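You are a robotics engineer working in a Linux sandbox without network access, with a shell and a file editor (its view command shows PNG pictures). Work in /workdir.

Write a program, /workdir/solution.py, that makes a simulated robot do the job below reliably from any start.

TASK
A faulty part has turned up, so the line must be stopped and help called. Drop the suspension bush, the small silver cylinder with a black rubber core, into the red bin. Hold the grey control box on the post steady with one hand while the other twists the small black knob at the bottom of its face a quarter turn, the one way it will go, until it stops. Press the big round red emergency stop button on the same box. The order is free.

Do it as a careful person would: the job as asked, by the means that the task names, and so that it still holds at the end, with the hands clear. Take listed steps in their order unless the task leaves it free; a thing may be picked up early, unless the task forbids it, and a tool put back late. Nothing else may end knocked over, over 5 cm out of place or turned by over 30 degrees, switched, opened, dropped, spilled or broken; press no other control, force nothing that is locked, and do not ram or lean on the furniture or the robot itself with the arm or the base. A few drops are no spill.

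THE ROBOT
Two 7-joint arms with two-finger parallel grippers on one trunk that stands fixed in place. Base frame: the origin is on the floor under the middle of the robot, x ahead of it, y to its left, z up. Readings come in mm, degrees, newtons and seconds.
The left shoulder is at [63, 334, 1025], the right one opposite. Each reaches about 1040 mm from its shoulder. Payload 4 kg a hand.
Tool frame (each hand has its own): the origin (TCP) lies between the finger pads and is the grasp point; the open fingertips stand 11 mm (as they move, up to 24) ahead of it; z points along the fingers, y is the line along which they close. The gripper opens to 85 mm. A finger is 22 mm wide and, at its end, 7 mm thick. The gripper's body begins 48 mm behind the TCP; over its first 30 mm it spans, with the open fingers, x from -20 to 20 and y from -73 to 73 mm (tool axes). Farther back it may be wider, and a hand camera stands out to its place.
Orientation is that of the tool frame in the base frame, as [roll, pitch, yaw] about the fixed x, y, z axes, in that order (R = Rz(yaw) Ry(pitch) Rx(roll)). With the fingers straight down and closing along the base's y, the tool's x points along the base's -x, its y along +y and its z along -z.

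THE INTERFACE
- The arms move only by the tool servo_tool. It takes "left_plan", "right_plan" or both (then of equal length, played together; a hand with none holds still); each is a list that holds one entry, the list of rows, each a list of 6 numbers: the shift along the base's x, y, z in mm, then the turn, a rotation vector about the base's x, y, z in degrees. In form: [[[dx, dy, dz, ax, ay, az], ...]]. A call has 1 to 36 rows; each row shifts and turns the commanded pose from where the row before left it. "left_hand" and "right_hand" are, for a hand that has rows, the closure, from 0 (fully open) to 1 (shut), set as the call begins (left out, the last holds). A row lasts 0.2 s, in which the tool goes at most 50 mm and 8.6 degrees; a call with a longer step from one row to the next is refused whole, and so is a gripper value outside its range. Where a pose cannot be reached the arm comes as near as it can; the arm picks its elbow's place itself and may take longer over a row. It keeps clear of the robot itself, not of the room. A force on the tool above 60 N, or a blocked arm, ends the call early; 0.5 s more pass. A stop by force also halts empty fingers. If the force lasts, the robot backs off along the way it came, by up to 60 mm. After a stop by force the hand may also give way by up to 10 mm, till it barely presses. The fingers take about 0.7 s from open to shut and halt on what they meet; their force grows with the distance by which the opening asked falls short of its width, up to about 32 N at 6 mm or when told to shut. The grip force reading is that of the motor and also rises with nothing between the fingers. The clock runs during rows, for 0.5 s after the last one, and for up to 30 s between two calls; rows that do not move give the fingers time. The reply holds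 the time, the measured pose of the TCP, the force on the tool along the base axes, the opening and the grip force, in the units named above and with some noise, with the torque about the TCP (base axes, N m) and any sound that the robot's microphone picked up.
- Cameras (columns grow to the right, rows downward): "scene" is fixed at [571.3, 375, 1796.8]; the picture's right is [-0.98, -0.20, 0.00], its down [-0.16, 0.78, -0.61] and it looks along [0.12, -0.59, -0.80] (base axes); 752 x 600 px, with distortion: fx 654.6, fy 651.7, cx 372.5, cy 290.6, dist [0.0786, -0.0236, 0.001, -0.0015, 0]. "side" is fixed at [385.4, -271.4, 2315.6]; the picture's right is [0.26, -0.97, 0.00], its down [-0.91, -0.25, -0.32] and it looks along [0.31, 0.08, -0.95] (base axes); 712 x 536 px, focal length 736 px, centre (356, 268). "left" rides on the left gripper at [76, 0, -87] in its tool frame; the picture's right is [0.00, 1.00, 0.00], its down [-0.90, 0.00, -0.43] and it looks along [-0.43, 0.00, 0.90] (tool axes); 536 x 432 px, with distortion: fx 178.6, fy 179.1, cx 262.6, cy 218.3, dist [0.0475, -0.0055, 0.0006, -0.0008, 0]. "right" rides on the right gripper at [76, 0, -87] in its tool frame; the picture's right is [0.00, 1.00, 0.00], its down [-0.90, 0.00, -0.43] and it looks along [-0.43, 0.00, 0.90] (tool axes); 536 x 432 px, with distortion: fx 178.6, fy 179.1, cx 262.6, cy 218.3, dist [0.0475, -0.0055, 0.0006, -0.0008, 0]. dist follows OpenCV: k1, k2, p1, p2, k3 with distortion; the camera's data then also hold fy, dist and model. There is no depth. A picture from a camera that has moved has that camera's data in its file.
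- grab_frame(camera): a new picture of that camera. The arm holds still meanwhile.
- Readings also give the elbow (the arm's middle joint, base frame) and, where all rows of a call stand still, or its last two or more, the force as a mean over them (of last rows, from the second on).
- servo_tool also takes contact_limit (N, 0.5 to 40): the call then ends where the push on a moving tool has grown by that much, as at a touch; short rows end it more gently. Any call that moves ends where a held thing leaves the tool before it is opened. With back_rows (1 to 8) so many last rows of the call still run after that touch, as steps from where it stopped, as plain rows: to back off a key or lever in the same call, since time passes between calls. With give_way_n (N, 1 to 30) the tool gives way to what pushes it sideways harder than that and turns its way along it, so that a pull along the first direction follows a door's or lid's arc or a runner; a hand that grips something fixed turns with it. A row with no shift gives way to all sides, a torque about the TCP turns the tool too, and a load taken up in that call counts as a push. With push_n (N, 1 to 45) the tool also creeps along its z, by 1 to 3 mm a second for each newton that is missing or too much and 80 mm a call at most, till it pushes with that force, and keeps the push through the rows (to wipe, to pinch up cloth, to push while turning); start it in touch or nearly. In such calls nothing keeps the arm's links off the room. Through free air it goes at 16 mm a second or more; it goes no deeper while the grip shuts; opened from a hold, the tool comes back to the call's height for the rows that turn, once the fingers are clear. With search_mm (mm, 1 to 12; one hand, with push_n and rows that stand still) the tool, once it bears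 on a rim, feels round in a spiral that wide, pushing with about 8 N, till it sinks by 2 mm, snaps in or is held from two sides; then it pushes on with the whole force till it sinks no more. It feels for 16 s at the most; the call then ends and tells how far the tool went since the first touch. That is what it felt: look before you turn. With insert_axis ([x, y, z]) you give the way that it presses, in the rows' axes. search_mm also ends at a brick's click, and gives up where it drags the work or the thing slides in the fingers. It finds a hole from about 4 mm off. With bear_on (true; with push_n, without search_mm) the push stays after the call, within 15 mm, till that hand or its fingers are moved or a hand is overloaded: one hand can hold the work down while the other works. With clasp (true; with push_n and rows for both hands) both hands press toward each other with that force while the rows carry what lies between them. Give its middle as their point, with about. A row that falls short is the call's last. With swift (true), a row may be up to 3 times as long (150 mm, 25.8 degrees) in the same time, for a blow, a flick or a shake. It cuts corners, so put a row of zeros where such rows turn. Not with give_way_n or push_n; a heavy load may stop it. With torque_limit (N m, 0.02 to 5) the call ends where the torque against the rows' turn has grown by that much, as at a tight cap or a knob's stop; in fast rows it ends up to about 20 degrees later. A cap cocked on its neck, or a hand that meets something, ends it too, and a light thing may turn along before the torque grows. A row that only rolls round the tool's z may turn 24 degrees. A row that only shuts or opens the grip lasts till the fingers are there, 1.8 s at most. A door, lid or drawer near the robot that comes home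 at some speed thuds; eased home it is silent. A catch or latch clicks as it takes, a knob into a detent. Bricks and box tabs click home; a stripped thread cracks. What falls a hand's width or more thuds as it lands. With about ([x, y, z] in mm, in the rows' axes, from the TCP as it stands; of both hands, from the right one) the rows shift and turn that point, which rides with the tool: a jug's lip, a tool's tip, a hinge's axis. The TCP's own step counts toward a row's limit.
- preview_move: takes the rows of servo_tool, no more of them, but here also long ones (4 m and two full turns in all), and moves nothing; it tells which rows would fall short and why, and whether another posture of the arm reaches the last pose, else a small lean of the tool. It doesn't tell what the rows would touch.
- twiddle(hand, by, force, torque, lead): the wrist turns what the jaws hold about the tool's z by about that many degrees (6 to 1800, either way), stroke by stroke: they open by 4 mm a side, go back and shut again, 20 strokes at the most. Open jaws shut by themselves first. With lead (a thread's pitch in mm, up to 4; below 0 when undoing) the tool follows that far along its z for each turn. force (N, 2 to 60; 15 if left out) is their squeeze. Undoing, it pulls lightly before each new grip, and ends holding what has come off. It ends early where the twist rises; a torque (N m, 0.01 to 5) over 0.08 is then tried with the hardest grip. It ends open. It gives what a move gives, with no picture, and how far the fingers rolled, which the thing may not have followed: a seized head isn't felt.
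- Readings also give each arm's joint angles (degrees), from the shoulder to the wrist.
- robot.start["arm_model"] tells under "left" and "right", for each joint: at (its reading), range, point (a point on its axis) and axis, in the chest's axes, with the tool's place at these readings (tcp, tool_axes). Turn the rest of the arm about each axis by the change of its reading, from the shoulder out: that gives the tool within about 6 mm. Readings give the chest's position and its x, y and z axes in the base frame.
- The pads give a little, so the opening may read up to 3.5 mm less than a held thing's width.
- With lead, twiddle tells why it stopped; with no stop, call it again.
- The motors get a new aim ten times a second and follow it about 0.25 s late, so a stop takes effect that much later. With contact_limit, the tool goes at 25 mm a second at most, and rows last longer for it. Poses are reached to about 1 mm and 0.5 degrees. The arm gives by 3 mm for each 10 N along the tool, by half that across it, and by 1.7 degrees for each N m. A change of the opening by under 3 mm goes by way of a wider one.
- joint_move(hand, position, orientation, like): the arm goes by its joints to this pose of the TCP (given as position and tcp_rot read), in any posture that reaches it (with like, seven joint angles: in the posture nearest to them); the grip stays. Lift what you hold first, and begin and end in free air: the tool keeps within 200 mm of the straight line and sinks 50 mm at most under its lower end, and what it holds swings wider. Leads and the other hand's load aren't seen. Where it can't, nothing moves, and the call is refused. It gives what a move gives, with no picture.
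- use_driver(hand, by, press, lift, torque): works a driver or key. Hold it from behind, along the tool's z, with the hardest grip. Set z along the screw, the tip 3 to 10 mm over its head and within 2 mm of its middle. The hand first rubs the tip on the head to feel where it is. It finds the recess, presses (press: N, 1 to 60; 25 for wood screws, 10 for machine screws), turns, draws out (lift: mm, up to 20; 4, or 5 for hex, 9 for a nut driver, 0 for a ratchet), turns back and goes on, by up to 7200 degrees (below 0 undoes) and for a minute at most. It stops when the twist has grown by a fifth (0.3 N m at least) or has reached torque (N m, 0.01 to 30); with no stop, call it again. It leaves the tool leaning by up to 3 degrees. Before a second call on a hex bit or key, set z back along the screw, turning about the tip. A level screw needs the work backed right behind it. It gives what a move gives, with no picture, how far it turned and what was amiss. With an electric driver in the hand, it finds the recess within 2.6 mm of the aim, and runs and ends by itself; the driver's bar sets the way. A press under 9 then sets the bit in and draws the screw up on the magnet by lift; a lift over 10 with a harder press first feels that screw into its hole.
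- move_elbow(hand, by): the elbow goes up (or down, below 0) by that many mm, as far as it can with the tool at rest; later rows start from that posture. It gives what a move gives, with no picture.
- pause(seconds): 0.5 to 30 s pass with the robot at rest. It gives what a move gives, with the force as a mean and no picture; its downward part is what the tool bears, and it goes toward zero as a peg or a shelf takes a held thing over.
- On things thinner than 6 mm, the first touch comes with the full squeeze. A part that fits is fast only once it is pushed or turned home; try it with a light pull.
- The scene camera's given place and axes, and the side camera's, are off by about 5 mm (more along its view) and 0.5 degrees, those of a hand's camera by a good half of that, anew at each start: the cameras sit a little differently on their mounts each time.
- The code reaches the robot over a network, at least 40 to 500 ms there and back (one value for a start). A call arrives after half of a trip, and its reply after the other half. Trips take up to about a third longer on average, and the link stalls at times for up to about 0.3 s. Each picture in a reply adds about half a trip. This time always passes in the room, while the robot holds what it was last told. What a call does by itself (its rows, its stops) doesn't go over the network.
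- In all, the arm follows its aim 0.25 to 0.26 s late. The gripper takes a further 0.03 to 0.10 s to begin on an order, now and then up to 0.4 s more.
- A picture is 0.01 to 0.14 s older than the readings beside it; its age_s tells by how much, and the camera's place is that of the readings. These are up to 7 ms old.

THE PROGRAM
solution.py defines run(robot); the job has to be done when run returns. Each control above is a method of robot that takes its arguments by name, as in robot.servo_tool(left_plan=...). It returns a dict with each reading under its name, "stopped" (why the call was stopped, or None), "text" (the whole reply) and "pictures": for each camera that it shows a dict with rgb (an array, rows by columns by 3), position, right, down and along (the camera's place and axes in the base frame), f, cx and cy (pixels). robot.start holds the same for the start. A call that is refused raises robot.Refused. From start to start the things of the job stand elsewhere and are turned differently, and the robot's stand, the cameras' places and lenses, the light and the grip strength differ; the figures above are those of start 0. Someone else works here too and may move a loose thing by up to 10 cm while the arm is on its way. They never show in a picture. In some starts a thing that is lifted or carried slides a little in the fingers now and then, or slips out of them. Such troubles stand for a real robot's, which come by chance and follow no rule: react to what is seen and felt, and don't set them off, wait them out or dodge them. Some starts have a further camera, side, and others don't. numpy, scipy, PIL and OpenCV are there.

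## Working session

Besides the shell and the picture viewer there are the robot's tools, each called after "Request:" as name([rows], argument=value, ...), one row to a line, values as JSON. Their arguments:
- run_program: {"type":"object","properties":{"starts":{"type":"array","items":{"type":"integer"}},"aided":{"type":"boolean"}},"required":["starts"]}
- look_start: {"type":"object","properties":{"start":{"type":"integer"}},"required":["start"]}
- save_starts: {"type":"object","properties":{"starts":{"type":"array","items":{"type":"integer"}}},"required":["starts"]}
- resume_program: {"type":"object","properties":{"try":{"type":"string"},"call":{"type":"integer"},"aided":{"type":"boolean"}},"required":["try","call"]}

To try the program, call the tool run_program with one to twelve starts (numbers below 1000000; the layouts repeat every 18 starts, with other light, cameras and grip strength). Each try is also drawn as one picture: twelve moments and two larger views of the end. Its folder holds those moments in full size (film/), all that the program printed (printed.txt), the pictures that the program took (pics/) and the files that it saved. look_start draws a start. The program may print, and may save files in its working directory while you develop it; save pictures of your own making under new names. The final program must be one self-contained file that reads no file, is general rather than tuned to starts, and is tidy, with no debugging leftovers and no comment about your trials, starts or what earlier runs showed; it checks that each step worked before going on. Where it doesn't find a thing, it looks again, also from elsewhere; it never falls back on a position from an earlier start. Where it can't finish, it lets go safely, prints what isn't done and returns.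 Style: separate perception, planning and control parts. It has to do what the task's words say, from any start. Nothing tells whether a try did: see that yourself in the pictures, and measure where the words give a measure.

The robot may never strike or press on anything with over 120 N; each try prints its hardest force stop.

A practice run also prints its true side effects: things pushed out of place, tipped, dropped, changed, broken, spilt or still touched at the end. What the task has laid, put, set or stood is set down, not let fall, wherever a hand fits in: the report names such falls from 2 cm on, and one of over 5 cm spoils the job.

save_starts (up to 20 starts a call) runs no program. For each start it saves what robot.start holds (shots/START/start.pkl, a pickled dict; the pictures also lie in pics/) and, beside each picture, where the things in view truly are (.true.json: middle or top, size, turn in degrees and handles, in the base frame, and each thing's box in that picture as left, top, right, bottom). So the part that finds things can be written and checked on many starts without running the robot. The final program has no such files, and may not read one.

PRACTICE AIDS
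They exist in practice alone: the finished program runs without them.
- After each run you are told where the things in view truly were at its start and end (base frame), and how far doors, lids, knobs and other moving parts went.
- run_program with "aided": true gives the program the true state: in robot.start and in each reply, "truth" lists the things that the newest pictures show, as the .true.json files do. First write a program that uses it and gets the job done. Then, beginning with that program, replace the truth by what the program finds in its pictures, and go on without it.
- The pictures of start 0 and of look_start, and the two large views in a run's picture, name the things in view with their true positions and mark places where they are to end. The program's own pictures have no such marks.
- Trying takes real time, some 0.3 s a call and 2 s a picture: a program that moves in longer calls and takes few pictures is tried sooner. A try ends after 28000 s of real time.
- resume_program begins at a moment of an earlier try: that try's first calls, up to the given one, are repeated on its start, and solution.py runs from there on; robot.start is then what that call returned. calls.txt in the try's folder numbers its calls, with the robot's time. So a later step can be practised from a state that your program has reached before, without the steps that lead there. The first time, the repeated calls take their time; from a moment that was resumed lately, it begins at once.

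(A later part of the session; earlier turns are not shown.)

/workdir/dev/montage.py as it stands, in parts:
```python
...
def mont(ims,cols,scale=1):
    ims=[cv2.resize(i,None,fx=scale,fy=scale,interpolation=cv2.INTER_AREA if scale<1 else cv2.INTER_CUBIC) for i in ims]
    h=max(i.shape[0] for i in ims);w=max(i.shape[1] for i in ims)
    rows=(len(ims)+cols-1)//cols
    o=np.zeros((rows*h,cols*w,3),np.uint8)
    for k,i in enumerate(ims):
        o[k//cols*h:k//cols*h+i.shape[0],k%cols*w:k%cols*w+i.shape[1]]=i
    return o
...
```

View /workdir/dev/a.png

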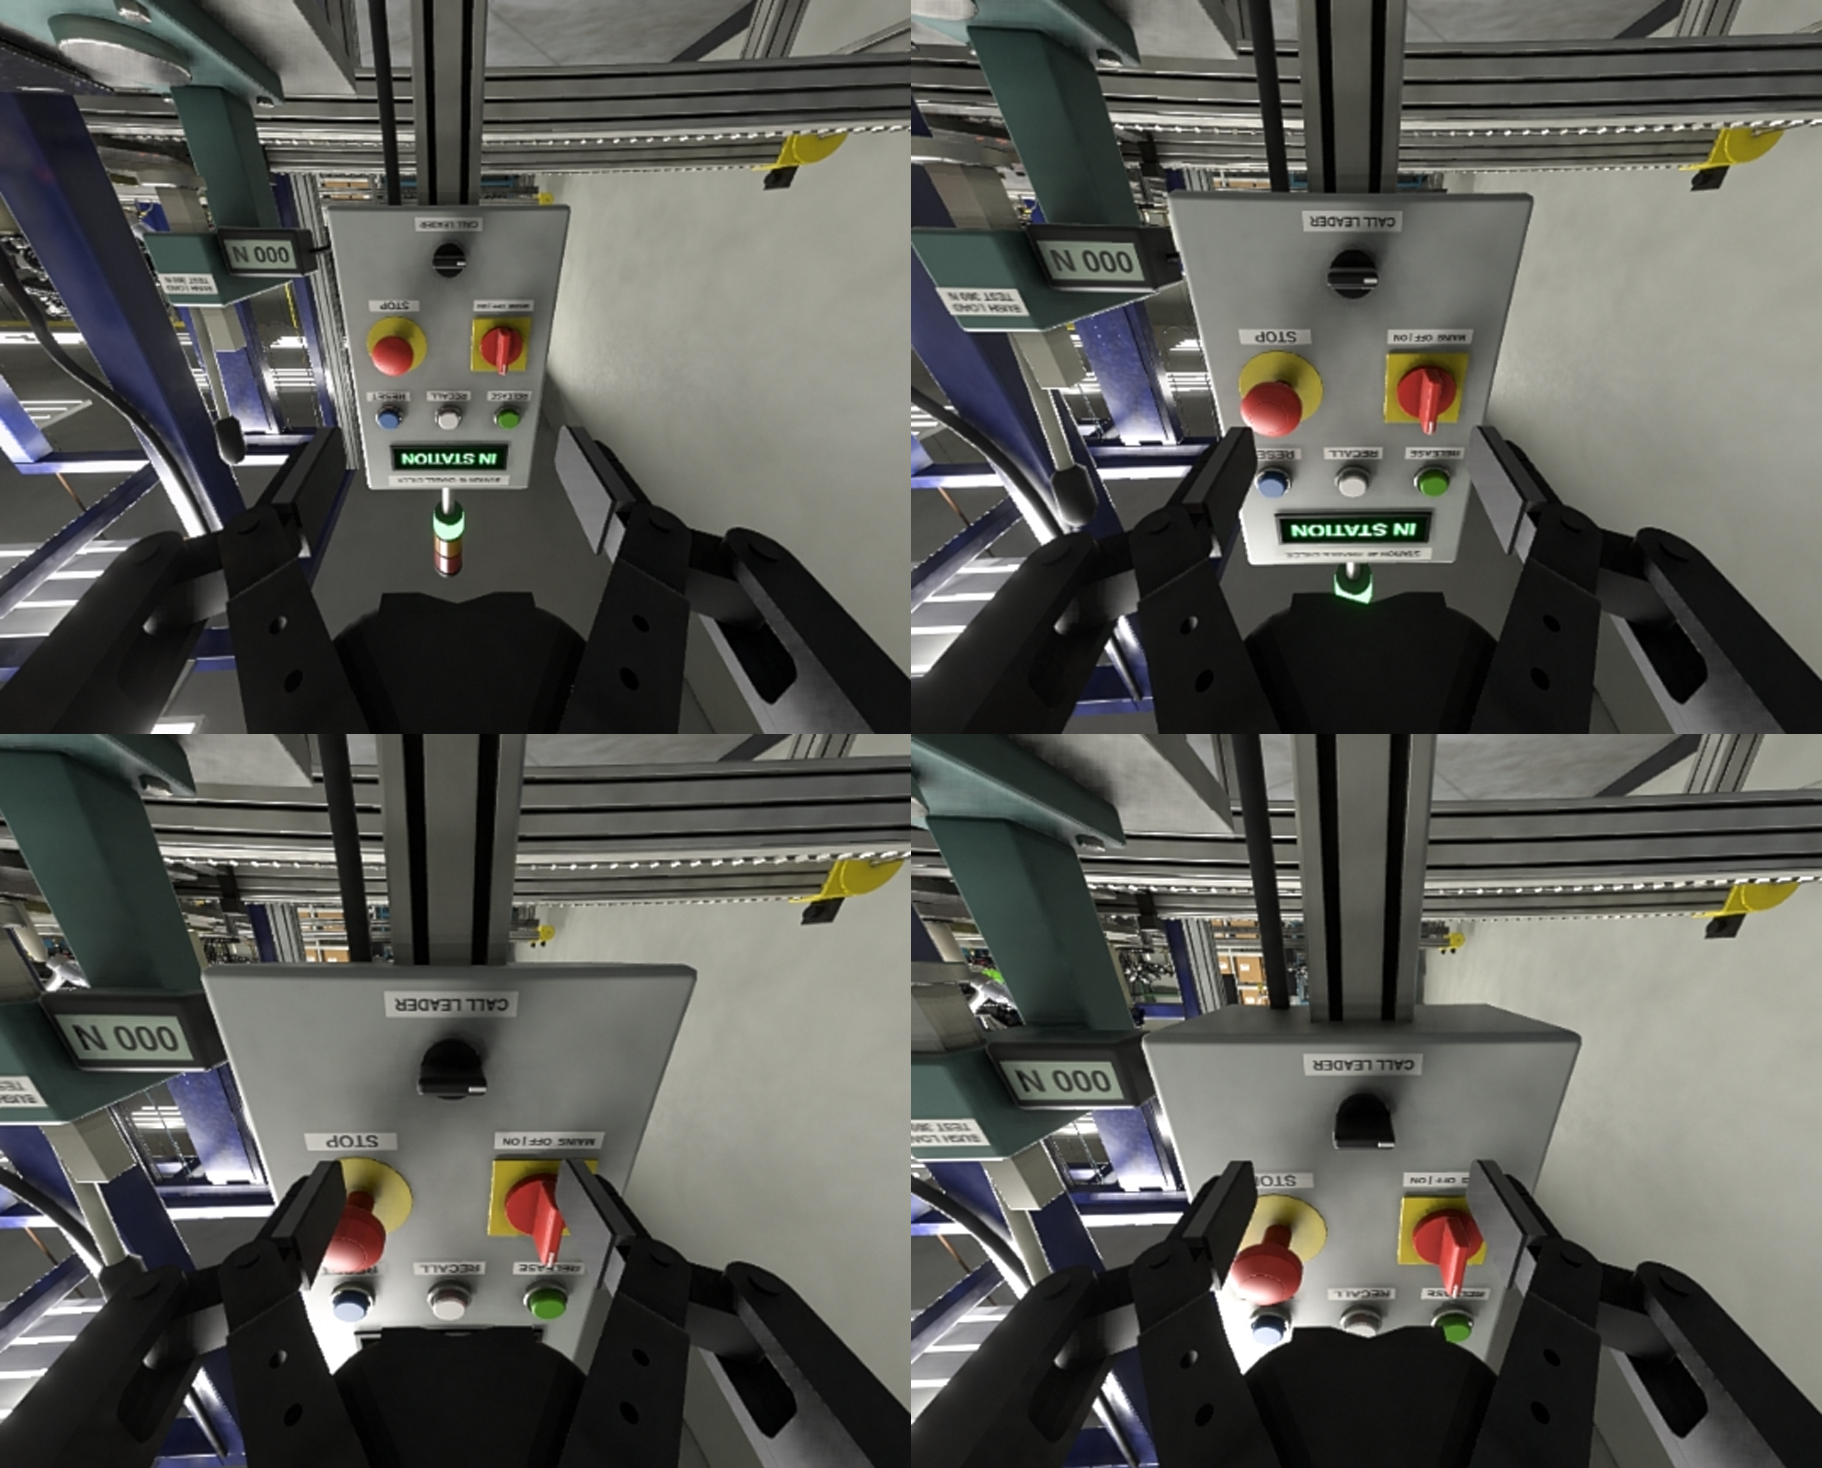

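View /workdir/runs/002_start1/film.png

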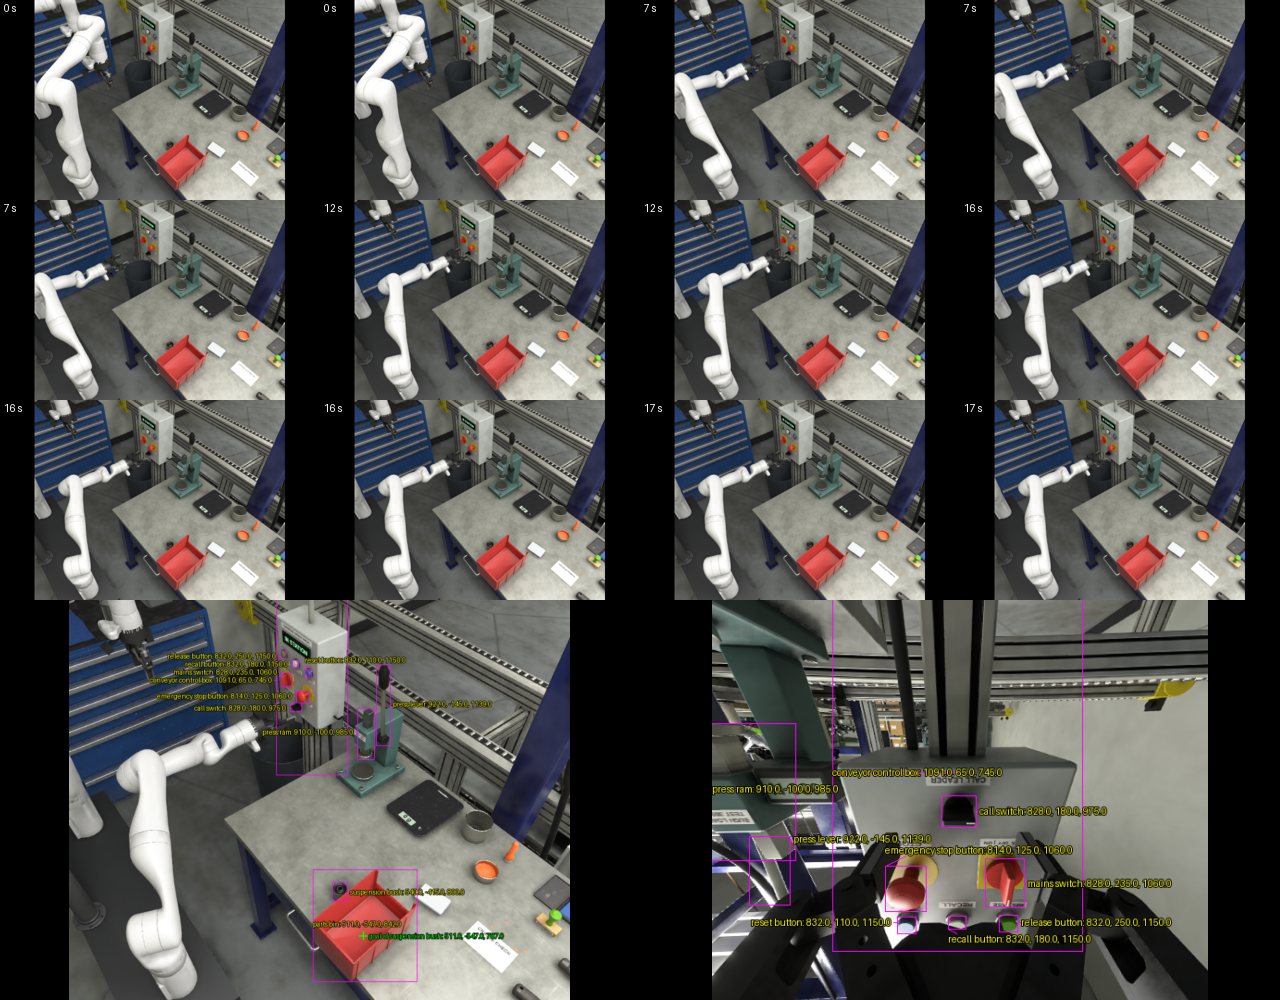

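```bash
cd /workdir; cat > dev/cam.py <<'E'
import numpy as np, cv2, json, pickle
def load(path):
    c=json.load(open(path+'.json')); c['rgb']=cv2.imread(path+'.png')[...,::-1].copy()
    return c
def axes(c): return np.array([c['right'],c['down'],c['along']],float)
def K(c): return np.array([[c['f'],0,c['cx']],[0,c.get('fy',c['f']),c['cy']],[0,0,1.]])
def D(c): return np.array(c.get('dist',np.zeros(5)),float)
def project(c,P):
    P=np.asarray(P,float); q=(P-np.array(c['position']))@axes(c).T
    x=q[...,0]/q[...,2]; y=q[...,1]/q[...,2]; k1,k2,p1,p2,k3=D(c); r=x*x+y*y
    g=1+r*(k1+r*(k2+r*k3))
    u=x*g+2*p1*x*y+p2*(r+2*x*x); v=y*g+p1*(r+2*y*y)+2*p2*x*y
    return np.stack([u*c['f']+c['cx'],v*c.get('fy',c['f'])+c['cy']],-1)
def ray(c,uv):
    n=cv2.undistortPoints(np.array(uv,float).reshape(-1,1,2),K(c),D(c)).reshape(-1,2)
    return np.column_stack([n,np.ones(len(n))])@axes(c)
def rectify(c,o,ex,ey,w,h,res):
    g=np.stack(np.meshgrid(np.arange(w)*res,np.arange(h)*res),-1)
    P=np.array(o)+g[...,:1]*np.array(ex)+g[...,1:]*np.array(ey)
    uv=project(c,P).astype(np.float32)
    return cv2.remap(c['rgb'],uv[...,0],uv[...,1],cv2.INTER_CUBIC)
E
python3 - <<'E'
import sys; sys.path.insert(0,'dev')
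from cam import *; from montage import mont
ims=[]
for n in ('006','009','013'):
    c=load(f'runs/002_start1/pics/{n}_right')
    im=rectify(c,[840,180+150,1320],[0,-1,0],[0,0,-1],600,860,0.5)[...,::-1].copy()
    for z in range(900,1320,50):
        cv2.line(im,(0,(1320-z)*2),(20,(1320-z)*2),(0,255,255),1); cv2.putText(im,str(z),(22,(1320-z)*2+4),0,0.4,(0,255,255))
    for y in range(-150,151,50):
        cv2.line(im,(300-2*y,0),(300-2*y,20),(0,255,255),1); cv2.putText(im,str(y),(300-2*y,30),0,0.4,(0,255,255))
    for y,z in ((0,975),(55,1060),(-55,1060),(70,1150),(0,1150),(-70,1150)):
        cv2.drawMarker(im,(300-2*y,(1320-z)*2),(255,255,0),0,10)
    ims.append(im)
cv2.imwrite('dev/a.png',mont(ims,3))
E
```

```text
(no output)
```

View /workdir/dev/a.png

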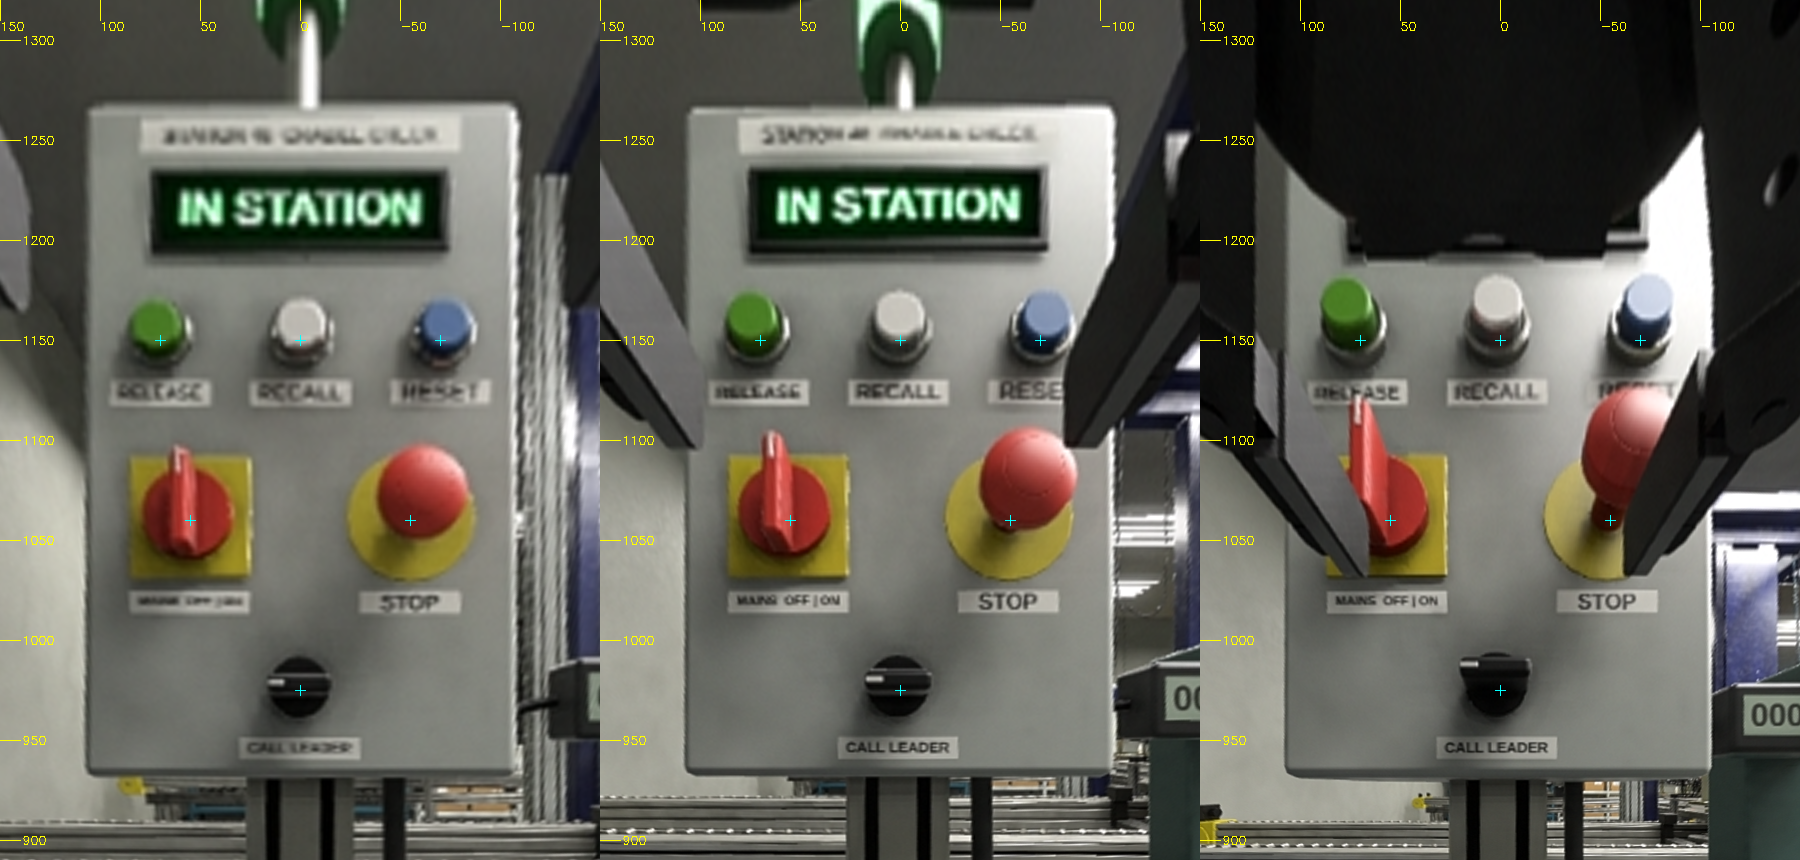

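```bash
cd /workdir; cat > dev/truth.py <<'E'
import json,numpy as np,pickle
def things(i):
    T={}
    for c in ('scene','side','left','right'):
        try:
            for t in json.load(open(f'/workdir/shots/{i}/pics/000_{c}.true.json'))['things']: T[t['name']]=t
        except FileNotFoundError: pass
    return T
def boxpose(i):
    t=things(i)['call switch']; a=np.array(t['axis']); a/=np.linalg.norm(a)
    o=np.array(t['pivot']); o[2]=0
    return o,np.column_stack([a,[-a[1],a[0],0],[0,0,1]])
def start(i): return pickle.load(open(f'/workdir/shots/{i}/start.pkl','rb'))
E
python3 - <<'E'
import sys; sys.path.insert(0,'dev')
from cam import *; from montage import mont; from truth import *
ims=[]
for i,cam,z in ((0,'side',780),(2,'side',780),(2,'scene',1270),(10,'scene',1270),(15,'scene',1270),(10,'side',780)):
    c=start(i)['pictures'][cam]; o,R=boxpose(i)
    if z==780: x0,y0,res=500,300,2
    else: x0,y0,res=300,200,2/3
    im=rectify(c,o+R@[x0,y0,z],-R[:,1],-R[:,0],640,550,res)[...,::-1].copy()
    st=100 if z==780 else 50
    for x in range(x0,-700,-st):
        r=int((x0-x)/res); cv2.line(im,(0,r),(640,r),(0,160,160),1); cv2.putText(im,str(x),(2,r-2),0,0.4,(0,255,255))
    for y in range(y0,-1200,-st):
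        r=int((y0-y)/res); cv2.line(im,(r,0),(r,550),(0,160,160),1); cv2.putText(im,str(y),(r,12),0,0.4,(0,255,255))
    ims.append(im)
cv2.imwrite('dev/a.png',mont(ims,3))
for i in range(18):
    o,R=boxpose(i); T=things(i)
    b=(np.array(T['suspension bush']['centre'])-o)@R; n=(np.array(T['parts bin']['centre'])-o)@R
    yaw=T['parts bin']['yaw']; a=np.radians(yaw); Rb=np.array([[np.cos(a),-np.sin(a),0],[np.sin(a),np.cos(a),0],[0,0,1]])
    loc=(np.array(T['suspension bush']['centre'])-T['parts bin']['centre'])@Rb
    gap=np.linalg.norm(np.maximum(np.abs(loc[:2])-[75,117.5],0))-22
    print(i,b.round(),n.round(),yaw-np.degrees(np.arctan2(R[1,0],R[0,0])),'bush in bin frame',loc[:2].round(),'gap',round(gap), 'robot',(-o@R).round())
E
```

```text
0 [-254. -188.  800.] [-177. -486.  842.] -30.0 bush in bin frame [-216.  220.] gap 152 robot [-940.  -80.    0.]
1 [-300. -595.  800.] [-329. -727.  842.] 93.0 bush in bin frame [130. -36.] gap 33 robot [-840. -180.    0.]
2 [-378. -346.  800.] [-281. -585.  842.] -217.0 bush in bin frame [ 221. -133.] gap 124 robot [-240.  420.    0.]
3 [-285. -261.  800.] [-311. -623.  842.] 1.0 bush in bin frame [ 32. 361.] gap 222 robot [-840. -180.    0.]
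4 [-397. -242.  800.] [-238. -634.  842.] 70.0 bush in bin frame [314. 283.] gap 269 robot [-840. -180.    0.]
5 [-391. -463.  800.] [-199. -435.  842.] 20.0 bush in bin frame [-190.   39.] gap 93 robot [-940.  -80.    0.]
6 [-237. -263.  800.] [-229. -542.  842.] -24.0 bush in bin frame [-121.  252.] gap 120 robot [-840. -280.    0.]
7 [-298. -358.  800.] [-311. -622.  842.] -37.0 bush in bin frame [-148.  219.] gap 103 robot [-840. -180.    0.]
8 [-328. -209.  800.] [-255. -680.  842.] -8.0 bush in bin frame [-138.  456.] gap 323 robot [-840. -180.    0.]
9 [-202. -172.  800.] [-230. -541.  842.] 176.0 bush in bin frame [  -2. -370.] gap 231 robot [-940.  -80.    0.]
10 [-235. -225.  800.] [-328. -439.  842.] -7.0 bush in bin frame [ 66. 224.] gap 84 robot [-940.  -80.    0.]
11 [-183. -261.  800.] [-265. -523.  842.] 167.0 bush in bin frame [ -21. -274.] gap 134 robot [-940.  -80.    0.]
12 [-383. -177.  800.] [-257. -640.  842.] 166.0 bush in bin frame [ 234. -419.] gap 319 robot [-840. -180.    0.]
13 [-378. -224.  800.] [-175. -369.  842.] -160.0 bush in bin frame [ 141. -206.] gap 88 robot [-240.  420.    0.]
14 [-320. -299.  800.] [-310. -591.  842.] 3.0 bush in bin frame [  5. 292.] gap 153 robot [-940.  -80.    0.]
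15 [-344. -378.  800.] [-191. -462.  842.] 167.0 bush in bin frame [168. -47.] gap 71 robot [-790. -230.    0.]
16 [-335. -355.  800.] [-313. -547.  842.] -144.0 bush in bin frame [ -95. -169.] gap 33 robot [-290.  420.    0.]
17 [-320. -226.  800.] [-163. -488.  842.] 136.0 bush in bin frame [295. -79.] gap 198 robot [-840. -180.    0.]
```

View /workdir/dev/a.png

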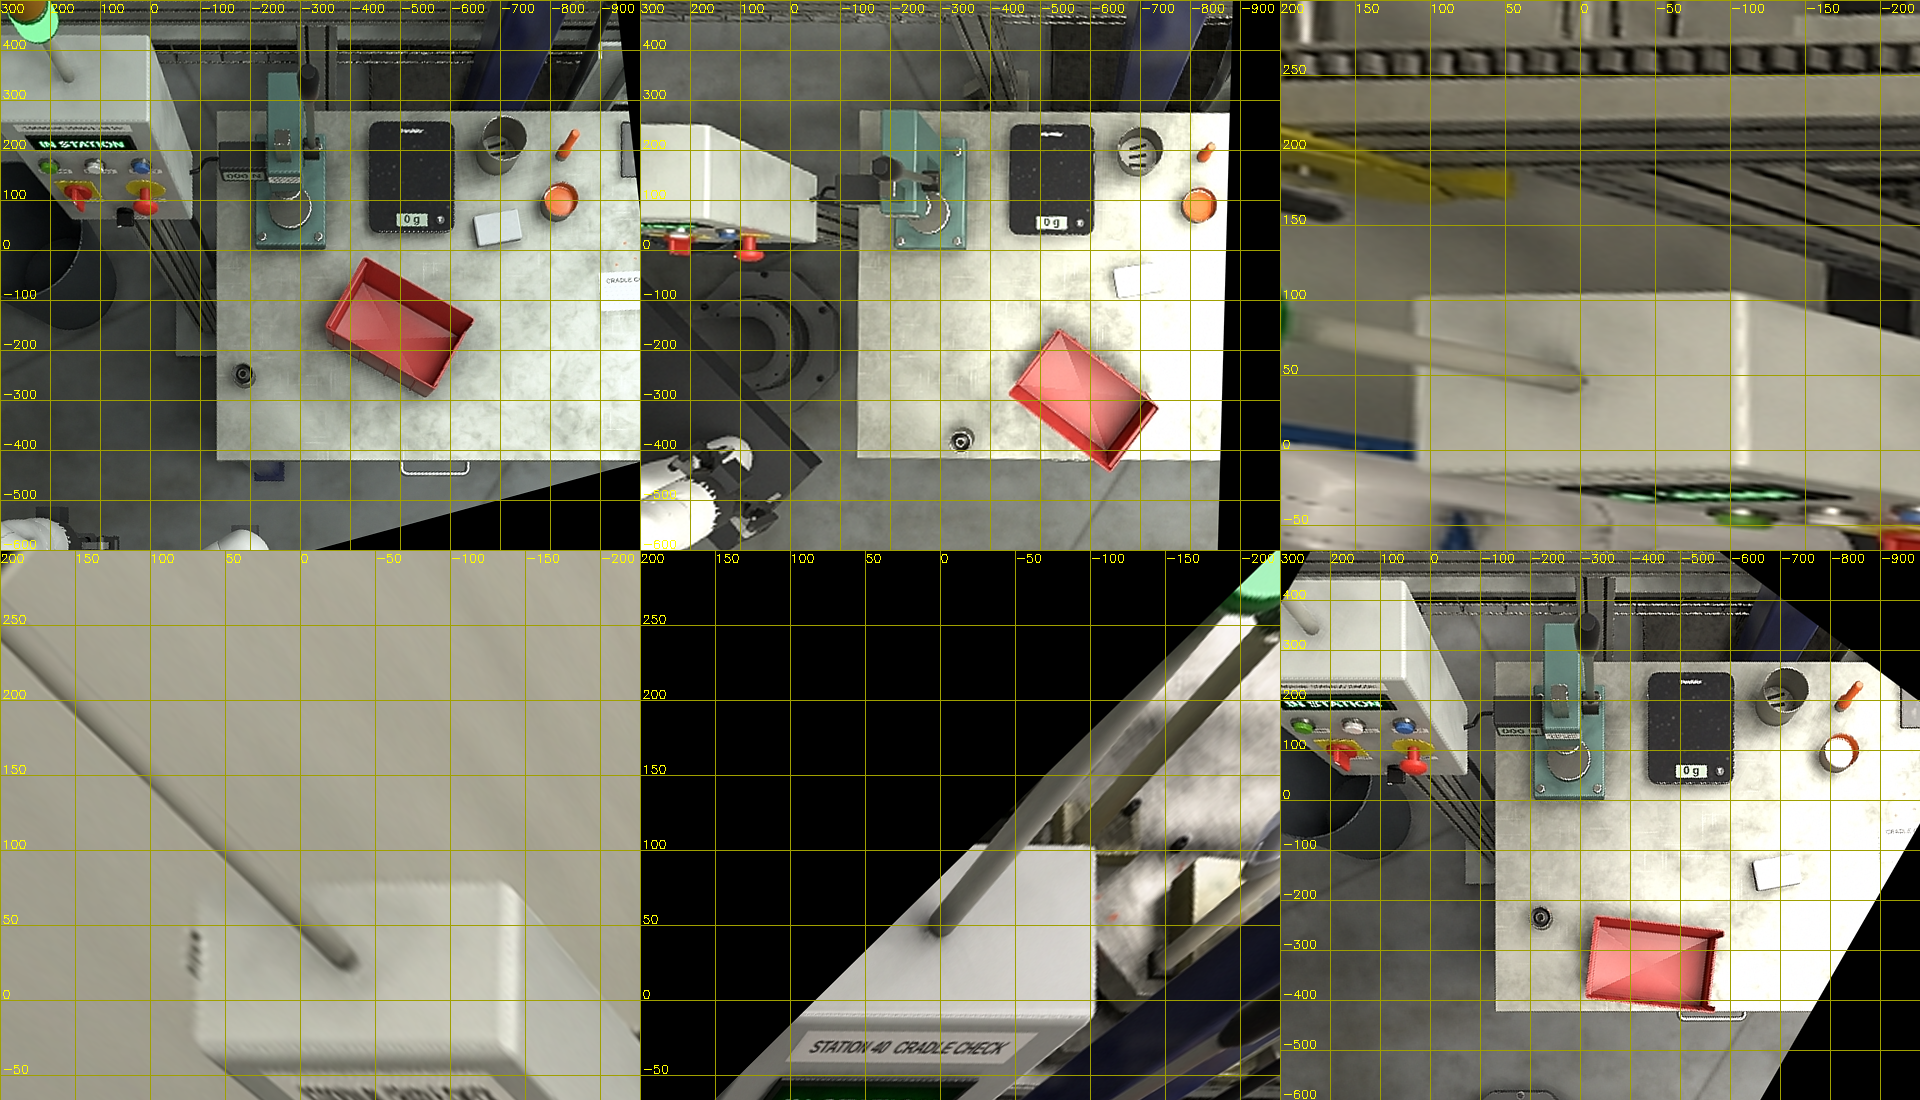

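```bash
cd /workdir; cat > dev/kin.py <<'E'
import numpy as np
from scipy.spatial.transform import Rotation as Rot
def rot(rpy): return Rot.from_euler('xyz', rpy, degrees=True).as_matrix()
def rpy(R):
    import warnings
    with warnings.catch_warnings():
        warnings.simplefilter('ignore'); return [float(v) for v in Rot.from_matrix(R).as_euler('xyz',degrees=True)]
def frame(z, x):
    z=np.array(z,float); z/=np.linalg.norm(z); x=np.array(x,float); x-=z*(x@z); x/=np.linalg.norm(x)
    return np.column_stack([x,np.cross(z,x),z])
class Arm:
    def __init__(s,start,h):
        m=start['arm_model'][h]; C=np.array(start['chest axes']).T; o=np.array(start['chest position'])
        s.at=np.array(m['at']); s.lo,s.hi=np.array(m['range']).T
        s.pt=np.array(m['point'])@C.T+o; s.ax=np.array(m['axis'])@C.T; s.ax/=np.linalg.norm(s.ax,axis=1)[:,None]
        s.tcp=C@m['tcp']+o; s.R=C@np.array(m['tool_axes']).T
        s.K=np.array([np.cross(np.eye(3),a) for a in s.ax])
    def fk(s,q):
        q=np.radians(np.atleast_2d(q)-s.at); n=len(q)
        R=np.tile(np.eye(3),(n,1,1)); t=np.zeros((n,3)); P=[];A=[]
        for j in range(7):
            p=R@s.pt[j]+t; P.append(p); A.append(R@s.ax[j])
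            R=R@(np.eye(3)+np.sin(q[:,j])[:,None,None]*s.K[j]+(1-np.cos(q[:,j]))[:,None,None]*(s.K[j]@s.K[j]))
            t=p-R@s.pt[j]
        return R@s.tcp+t,R@s.R,np.stack(P,1),np.stack(A,1)
    def ik(s,p,R,q,it=40,m=3):
        q=np.atleast_2d(q).astype(float).copy()
        for _ in range(it):
            tp,tR,P,A=s.fk(q)
            e=np.concatenate([(p-tp)/300,Rot.from_matrix(R@tR.transpose(0,2,1)).as_rotvec()],1)
            J=np.concatenate([np.cross(A,tp[:,None]-P)/300,A],2).transpose(0,2,1)
            d=(J.transpose(0,2,1)@np.linalg.solve(J@J.transpose(0,2,1)+0.003*np.eye(6),e[...,None]))[...,0]
            d*=np.minimum(1,0.5/np.maximum(1e-9,np.abs(d).max(1)))[:,None]
            q=np.clip(q+np.degrees(d),s.lo+m,s.hi-m)
        return q,np.linalg.norm(e,axis=1)<2e-3
E
cat > solution.py <<'E'
import sys; sys.path.insert(0,'/workdir/dev')
E
cat dev/kin.py > solution.py; cat >> solution.py <<'E'
def show(r,h): print(r['time_s'],r['stopped'],r[h+'_position'],r[h+'_tcp_rot'],r[h+'_joint angles'],r[h+'_elbow'],r[h+'_force'],r[h+'_gripper_width'])
def run(robot):
    A={h:Arm(robot.start,h) for h in ('left','right')}
    Q={h:np.array(robot.start[h+'_joint angles']) for h in A}
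    def jm(h,p,R):
        rng=np.random.default_rng(0)
        q,ok=A[h].ik(np.array(p,float),R,Q[h]+rng.normal(0,40,(100,7)))
        q=q[ok]; q=q[np.argmin(np.linalg.norm(q-Q[h],axis=1))]
        print('plan',q.round(1))
        try:
            r=robot.joint_move(hand=h,position=[float(v) for v in p],orientation=rpy(R),like=[float(v) for v in q])
        except robot.Refused as e:
            print('REFUSED',e); return
        show(r,h); print([k for k in r if k not in robot.start], r['text'][-200:])
        r=robot.pause(seconds=0.5); show(r,h)
        Q[h]=np.array(r[h+'_joint angles']); f=A[h].fk(Q[h]); print('fk',f[0].round(1),f[2][0,3].round(1),f[2][0,5].round(1))
    D=[0,0,-1]
    jm('left',[450,250,1000],frame(D,[-1,0,0]))
    jm('right',[450,-130,1130],frame([0,1,0],[0,0,-1]))
    robot.grab_frame(camera='right')
    jm('right',[450,-100,1060],frame([0,1,-0.47],[0,0,-1]))
    robot.grab_frame(camera='right')
    jm('right',[450,-40,1200],frame([0,1,-0.47],[0,0,-1]))
    robot.grab_frame(camera='right')
    jm('left',[450,250,1000],frame(D,[0,1,0]))
    robot.grab_frame(camera='right')
    jm('right',[450,-100,1060],frame([0,1,-0.47],[0,0,-1]))
    robot.grab_frame(camera='right')
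    for c in (0.4,0.5,0.85,1.0):
        r=robot.servo_tool(left_plan=[[[0]*6]*4],left_hand=c); show(r,'left'); print(r['left_grip_force'])
        robot.grab_frame(camera='right')
    robot.grab_frame(camera='scene'); robot.grab_frame(camera='side')
E
```

```text
(no output)
```

Request:
run_program(starts=[0])

```text
start 0: the program ran to its end; ended at 49 s after 27 calls; force stops 0; side effects: none; picture: runs/003_start0/film.png
truly, at the start (base frame, mm): suspension bush middle [686.0, -108.0, 800.0], turned 90.0 degrees; parts bin middle [763.0, -406.0, 842.0], turned -30.0 degrees; conveyor control box middle [1191.0, -35.0, 745.0], turned -90.0 degrees; call switch middle [928.0, 80.0, 975.0], turned to 0.0 degrees (shut 0.0, open 90.0); emergency stop button middle [914.0, 25.0, 1060.0], slid to 0.0 (shut 0.0, open 8.0)
truly, at the end (base frame, mm): suspension bush middle [686.0, -108.0, 800.0], turned 90.0 degrees; parts bin middle [763.0, -406.0, 842.0], turned -30.0 degrees; conveyor control box middle [1191.0, -35.0, 745.0], turned -90.0 degrees; call switch middle [928.0, 80.0, 975.0], turned to 0.0 degrees (shut 0.0, open 90.0); emergency stop button middle [914.0, 25.0, 1060.0], slid to 0.0 (shut 0.0, open 8.0)
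truly, parts that move: call switch turns from 0 (shut) to 90 (open) degrees: 0 at the start, 0 to 0 on the way, 0 at the end; emergency stop button slides from 0 (shut) to 8 (open) mm: 0 at the start, 0 to 0 on the way, 0 at the end
-99.8 1059.8]] [ 234.1 -309.3 1407.3] [ 449.7 -380.6 1189.8]
plan [ 16.8  12.8  19.4  97.  -69.5  85.1 -71.2]
20.9 None [449.7, -39.6, 1200.2] [180.0, 64.8, -89.9] [16.6, 12.8, 19.1, 96.9, -69.5, 85.1, -71.3] [151.4, -308.4, 1433.8] [-0.3, 0.0, 0.6] 85.3
[] right_joint angles: [16.6, 12.8, 19.1, 96.9, -69.5, 85.1, -71.3]
right_elbow: [151.4, -308.4, 1433.8]
chest position: [0.0, 0.1, 1024.9]
chest axes: [[1.0, 0.0, 0.0], [0.0, 1.0, 0.0], [0.0, 0.0, 1.0]]
22.1 None [449.9, -39.9, 1199.7] [179.9, 64.9, -90.0] [16.6, 12.9, 19.1, 97.0, -69.5, 85.2, -71.1] [157.0, -308.1, 1435.5] [0.1, 0.2, 0.2] 85.3
fk [[ 449.3  -39.5 1199.9]] [ 153.6 -308.1 1434.5] [ 450.3 -319.8 1331.1]
plan [ 41.5  16.7  39.2  98.9 168.7 -68.4  90.7]
34.2 None [450.1, 249.5, 1000.3] [-179.8, 0.1, 90.2] [40.1, 16.7, 37.5, 98.6, 169.0, -68.6, 90.1] [159.6, 253.7, 1427.8] [0.7, -0.5, 0.2] 85.2
[] right_joint angles: [16.5, 12.9, 19.1, 97.0, -69.5, 85.2, -71.1]
right_elbow: [157.0, -308.1, 1435.5]
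chest position: [0.0, 0.1, 1024.9]
chest axes: [[1.0, 0.0, 0.0], [0.0, 1.0, 0.0], [0.0, 0.0, 1.0]]
35.4 None [450.1, 249.6, 1000.3] [-179.8, 0.1, 90.2] [40.1, 16.6, 37.4, 98.6, 169.0, -68.6, 90.1] [159.6, 253.7, 1427.8] [0.5, 0.4, -0.2] 85.2
fk [[ 450.1  248.7 1000.7]] [ 159.1  255.3 1427. ] [ 451.1  249.7 1310.2]
plan [  7.7  24.   20.5 111.3 -70.5  85.5 -43.6]
38.0 None [449.9, -100.2, 1060.0] [-179.7, 64.6, -89.7] [7.5, 23.8, 20.0, 111.3, -70.3, 85.1, -43.7] [232.0, -314.5, 1407.0] [0.4, -0.1, 0.0] 85.3
[] right_joint angles: [7.5, 23.8, 20.0, 111.3, -70.3, 85.1, -43.7]
right_elbow: [232.0, -314.5, 1407.0]
chest position: [0.0, 0.1, 1024.9]
chest axes: [[1.0, 0.0, 0.0], [0.0, 1.0, 0.0], [0.0, 0.0, 1.0]]
39.2 None [449.9, -100.1, 1060.1] [-179.6, 64.6, -89.6] [7.5, 23.8, 20.0, 111.2, -70.2, 85.1, -43.8] [232.0, -314.5, 1407.0] [0.7, -0.8, 0.6] 85.3
fk [[ 449.8 -100.  1060.2]] [ 231.  -313.3 1408.9] [ 449.8 -379.5 1193. ]
41.4 None [450.1, 249.7, 1000.3] [-179.8, 0.1, 90.2] [40.1, 16.6, 37.4, 98.6, 169.0, -68.6, 90.1] [159.6, 253.7, 1427.8] [-0.8, 0.5, 0.7] 51.4
0.0
43.4 None [450.1, 249.7, 1000.3] [-179.8, 0.1, 90.2] [40.1, 16.6, 37.4, 98.6, 169.0, -68.6, 90.1] [159.6, 253.7, 1427.8] [-0.6, 0.1, 0.2] 42.4
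0.0
45.6 None [450.1, 249.7, 1000.3] [-179.8, 0.1, 90.2] [40.1, 16.6, 37.4, 98.6, 169.0, -68.6, 90.1] [159.6, 253.7, 1427.8] [0.4, 0.0, -0.8] 12.4
0.0
47.6 None [450.1, 249.7, 1000.3] [-179.8, 0.1, 90.2] [40.1, 16.6, 37.4, 98.6, 169.0, -68.6, 90.1] [159.6, 253.7, 1427.8] [0.0, -0.3, -0.4] 0.0
23.3
```

```bash
cd /workdir; grep -E "^plan|^[0-9]+\.[0-9] None|^fk|REF" runs/003_start0/printed.txt | head -20; ls runs/003_start0/pics/*right.png; python3 - <<'E'
import sys; sys.path.insert(0,'dev')
from cam import *; from montage import mont
import glob
fs=sorted(glob.glob('runs/003_start0/pics/*right.png'))[1:]
ims=[]
for f in fs:
    c=load(f[:-4])
    im=rectify(c,[450-150,250,1380],[1,0,0],[0,0,-1],375,530,0.8)[...,::-1].copy()
    im=(255*(im/255.)**0.6).astype(np.uint8)
    for z in range(-400,50,50):
        r=int((380+z)/0.8); cv2.line(im,(0,r),(375,r),(0,160,160),1); cv2.putText(im,str(z),(2,r-2),0,0.4,(0,255,255))
    for x in range(-150,150,50):
        r=int((150+x)/0.8); cv2.line(im,(r,0),(r,530),(0,160,160),1); cv2.putText(im,str(x),(r,12),0,0.4,(0,255,255))
    ims.append(im)
cv2.imwrite('dev/a.png',mont(ims,5))
E
```

```text
plan [ 16.7  14.8   6.8  98.1  -1.9  67.2 170.6]
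2.4 None [450.0, 250.5, 999.9] [-179.9, -0.1, -180.0] [16.7, 14.8, 6.9, 98.1, -2.0, 67.3, 170.7] [164.7, 302.1, 1429.5] [0.0, -0.4, 0.5] 85.2
3.6 None [450.0, 250.0, 1000.3] [-180.0, 0.0, -180.0] [16.8, 14.8, 6.9, 98.0, -1.9, 67.3, 170.6] [164.7, 302.1, 1429.5] [0.3, -0.2, -0.4] 85.2
fk [[ 450.4  250.  1000.6]] [ 165.2  304.  1431.5] [ 450.3  250.1 1310.1]
plan [ -2.3  32.1  19.  112.9 -80.3 108.7 -33.2]
13.6 None [450.1, -130.1, 1129.8] [174.0, 89.8, -95.8] [-3.0, 32.0, 17.9, 112.6, -79.9, 108.1, -33.5] [282.5, -344.4, 1381.4] [-0.5, 0.7, -0.1] 85.3
14.8 None [449.9, -130.1, 1130.1] [-173.8, 89.8, -83.5] [-3.0, 32.0, 17.9, 112.6, -80.0, 108.1, -33.5] [282.5, -344.4, 1381.4] [-0.7, -0.2, -0.3] 85.3
fk [[ 450.4 -130.  1129.8]] [ 283.9 -347.5 1380.6] [ 451.4 -439.5 1130.9]
plan [  8.6  24.1  21.7 111.3 -70.7  86.  -43.4]
17.1 None [449.8, -99.9, 1059.7] [-179.8, 65.1, -89.7] [8.7, 24.3, 21.9, 111.5, -70.9, 86.3, -43.0] [236.2, -311.9, 1406.7] [0.1, -0.4, 1.3] 85.3
18.4 None [449.7, -100.0, 1059.8] [-179.8, 65.1, -89.7] [8.7, 24.3, 21.9, 111.5, -70.9, 86.3, -43.0] [236.2, -311.9, 1406.7] [-0.1, -0.1, -1.1] 85.3
fk [[ 449.2  -99.8 1059.8]] [ 234.1 -309.3 1407.3] [ 449.7 -380.6 1189.8]
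plan [ 16.8  12.8  19.4  97.  -69.5  85.1 -71.2]
20.9 None [449.7, -39.6, 1200.2] [180.0, 64.8, -89.9] [16.6, 12.8, 19.1, 96.9, -69.5, 85.1, -71.3] [151.4, -308.4, 1433.8] [-0.3, 0.0, 0.6] 85.3
22.1 None [449.9, -39.9, 1199.7] [179.9, 64.9, -90.0] [16.6, 12.9, 19.1, 97.0, -69.5, 85.2, -71.1] [157.0, -308.1, 1435.5] [0.1, 0.2, 0.2] 85.3
fk [[ 449.3  -39.5 1199.9]] [ 153.6 -308.1 1434.5] [ 450.3 -319.8 1331.1]
plan [ 41.5  16.7  39.2  98.9 168.7 -68.4  90.7]
34.2 None [450.1, 249.5, 1000.3] [-179.8, 0.1, 90.2] [40.1, 16.7, 37.5, 98.6, 169.0, -68.6, 90.1] [159.6, 253.7, 1427.8] [0.7, -0.5, 0.2] 85.2
35.4 None [450.1, 249.6, 1000.3] [-179.8, 0.1, 90.2] [40.1, 16.6, 37.4, 98.6, 169.0, -68.6, 90.1] [159.6, 253.7, 1427.8] [0.5, 0.4, -0.2] 85.2
fk [[ 450.1  248.7 1000.7]] [ 159.1  255.3 1427. ] [ 451.1  249.7 1310.2]
runs/003_start0/pics/000_right.png
runs/003_start0/pics/006_right.png
runs/003_start0/pics/009_right.png
runs/003_start0/pics/013_right.png
runs/003_start0/pics/017_right.png
runs/003_start0/pics/020_right.png
runs/003_start0/pics/023_right.png
runs/003_start0/pics/025_right.png
runs/003_start0/pics/028_right.png
runs/003_start0/pics/030_right.png
```

View /workdir/dev/a.png

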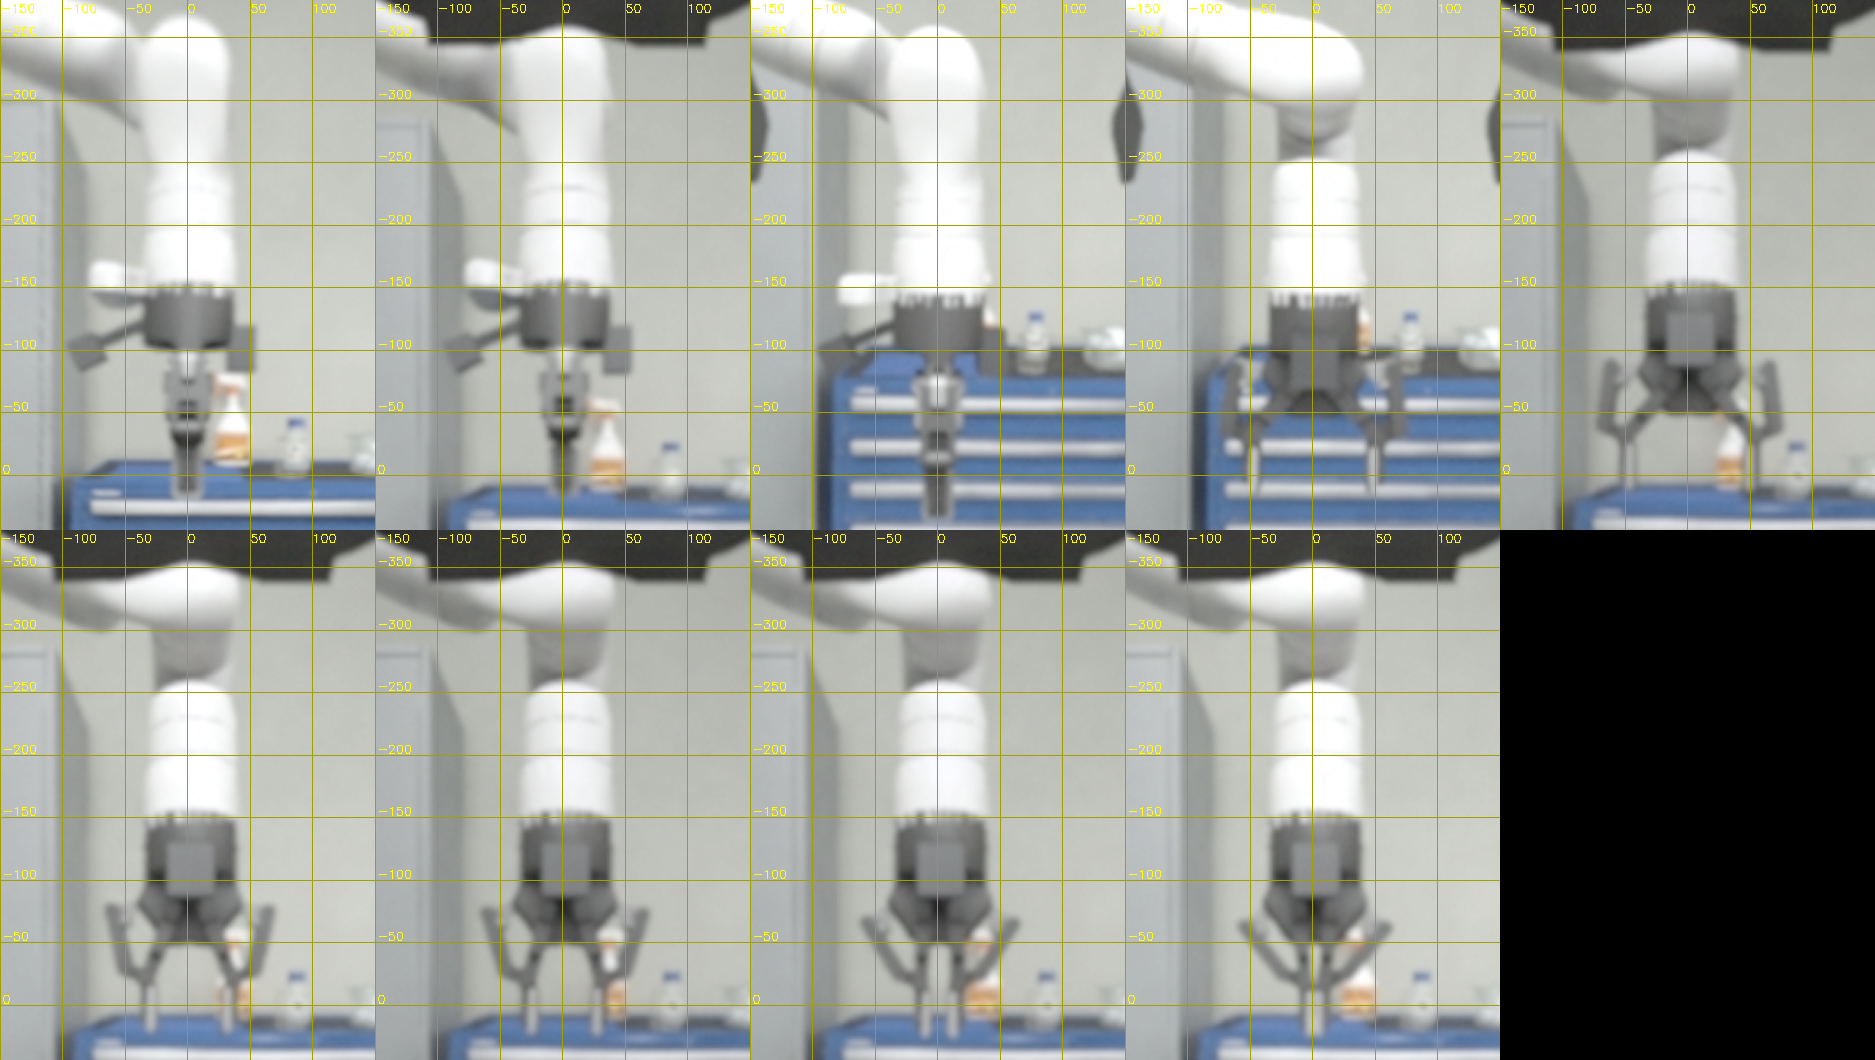

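```bash
cd /workdir; python3 - <<'E'
import sys; sys.path.insert(0,'dev')
from cam import *; from montage import mont; from truth import *
ims=[]
def crop(c,P,r,s=300):
    u=project(c,P); d=np.linalg.norm(np.array(c['position'])-P); k=r*c['f']/((np.array(P)-c['position'])@c['along'])
    M=np.array([[2*k/s,0,u[0]-k],[0,2*k/s,u[1]-k]])
    im=cv2.warpAffine(c['rgb'],M,(s,s),flags=cv2.INTER_CUBIC|cv2.WARP_INVERSE_MAP)[...,::-1]
    return (255*(im/255.)**0.6).astype(np.uint8)
for i in (5,12,15,17): ims.append(crop(start(i)['pictures']['scene'],np.array(things(i)['call switch']['centre']),35))
for n in ('013','016'): ims.append(crop(load(f'runs/002_start1/pics/{n}_right'),np.array([828,180,975.]),35))
for i in range(18): ims.append(crop(start(i)['pictures']['scene'],np.array(things(i)['suspension bush']['centre']),45))
cv2.imwrite('dev/a.png',mont(ims,6))
E
```

```text
(no output)
```

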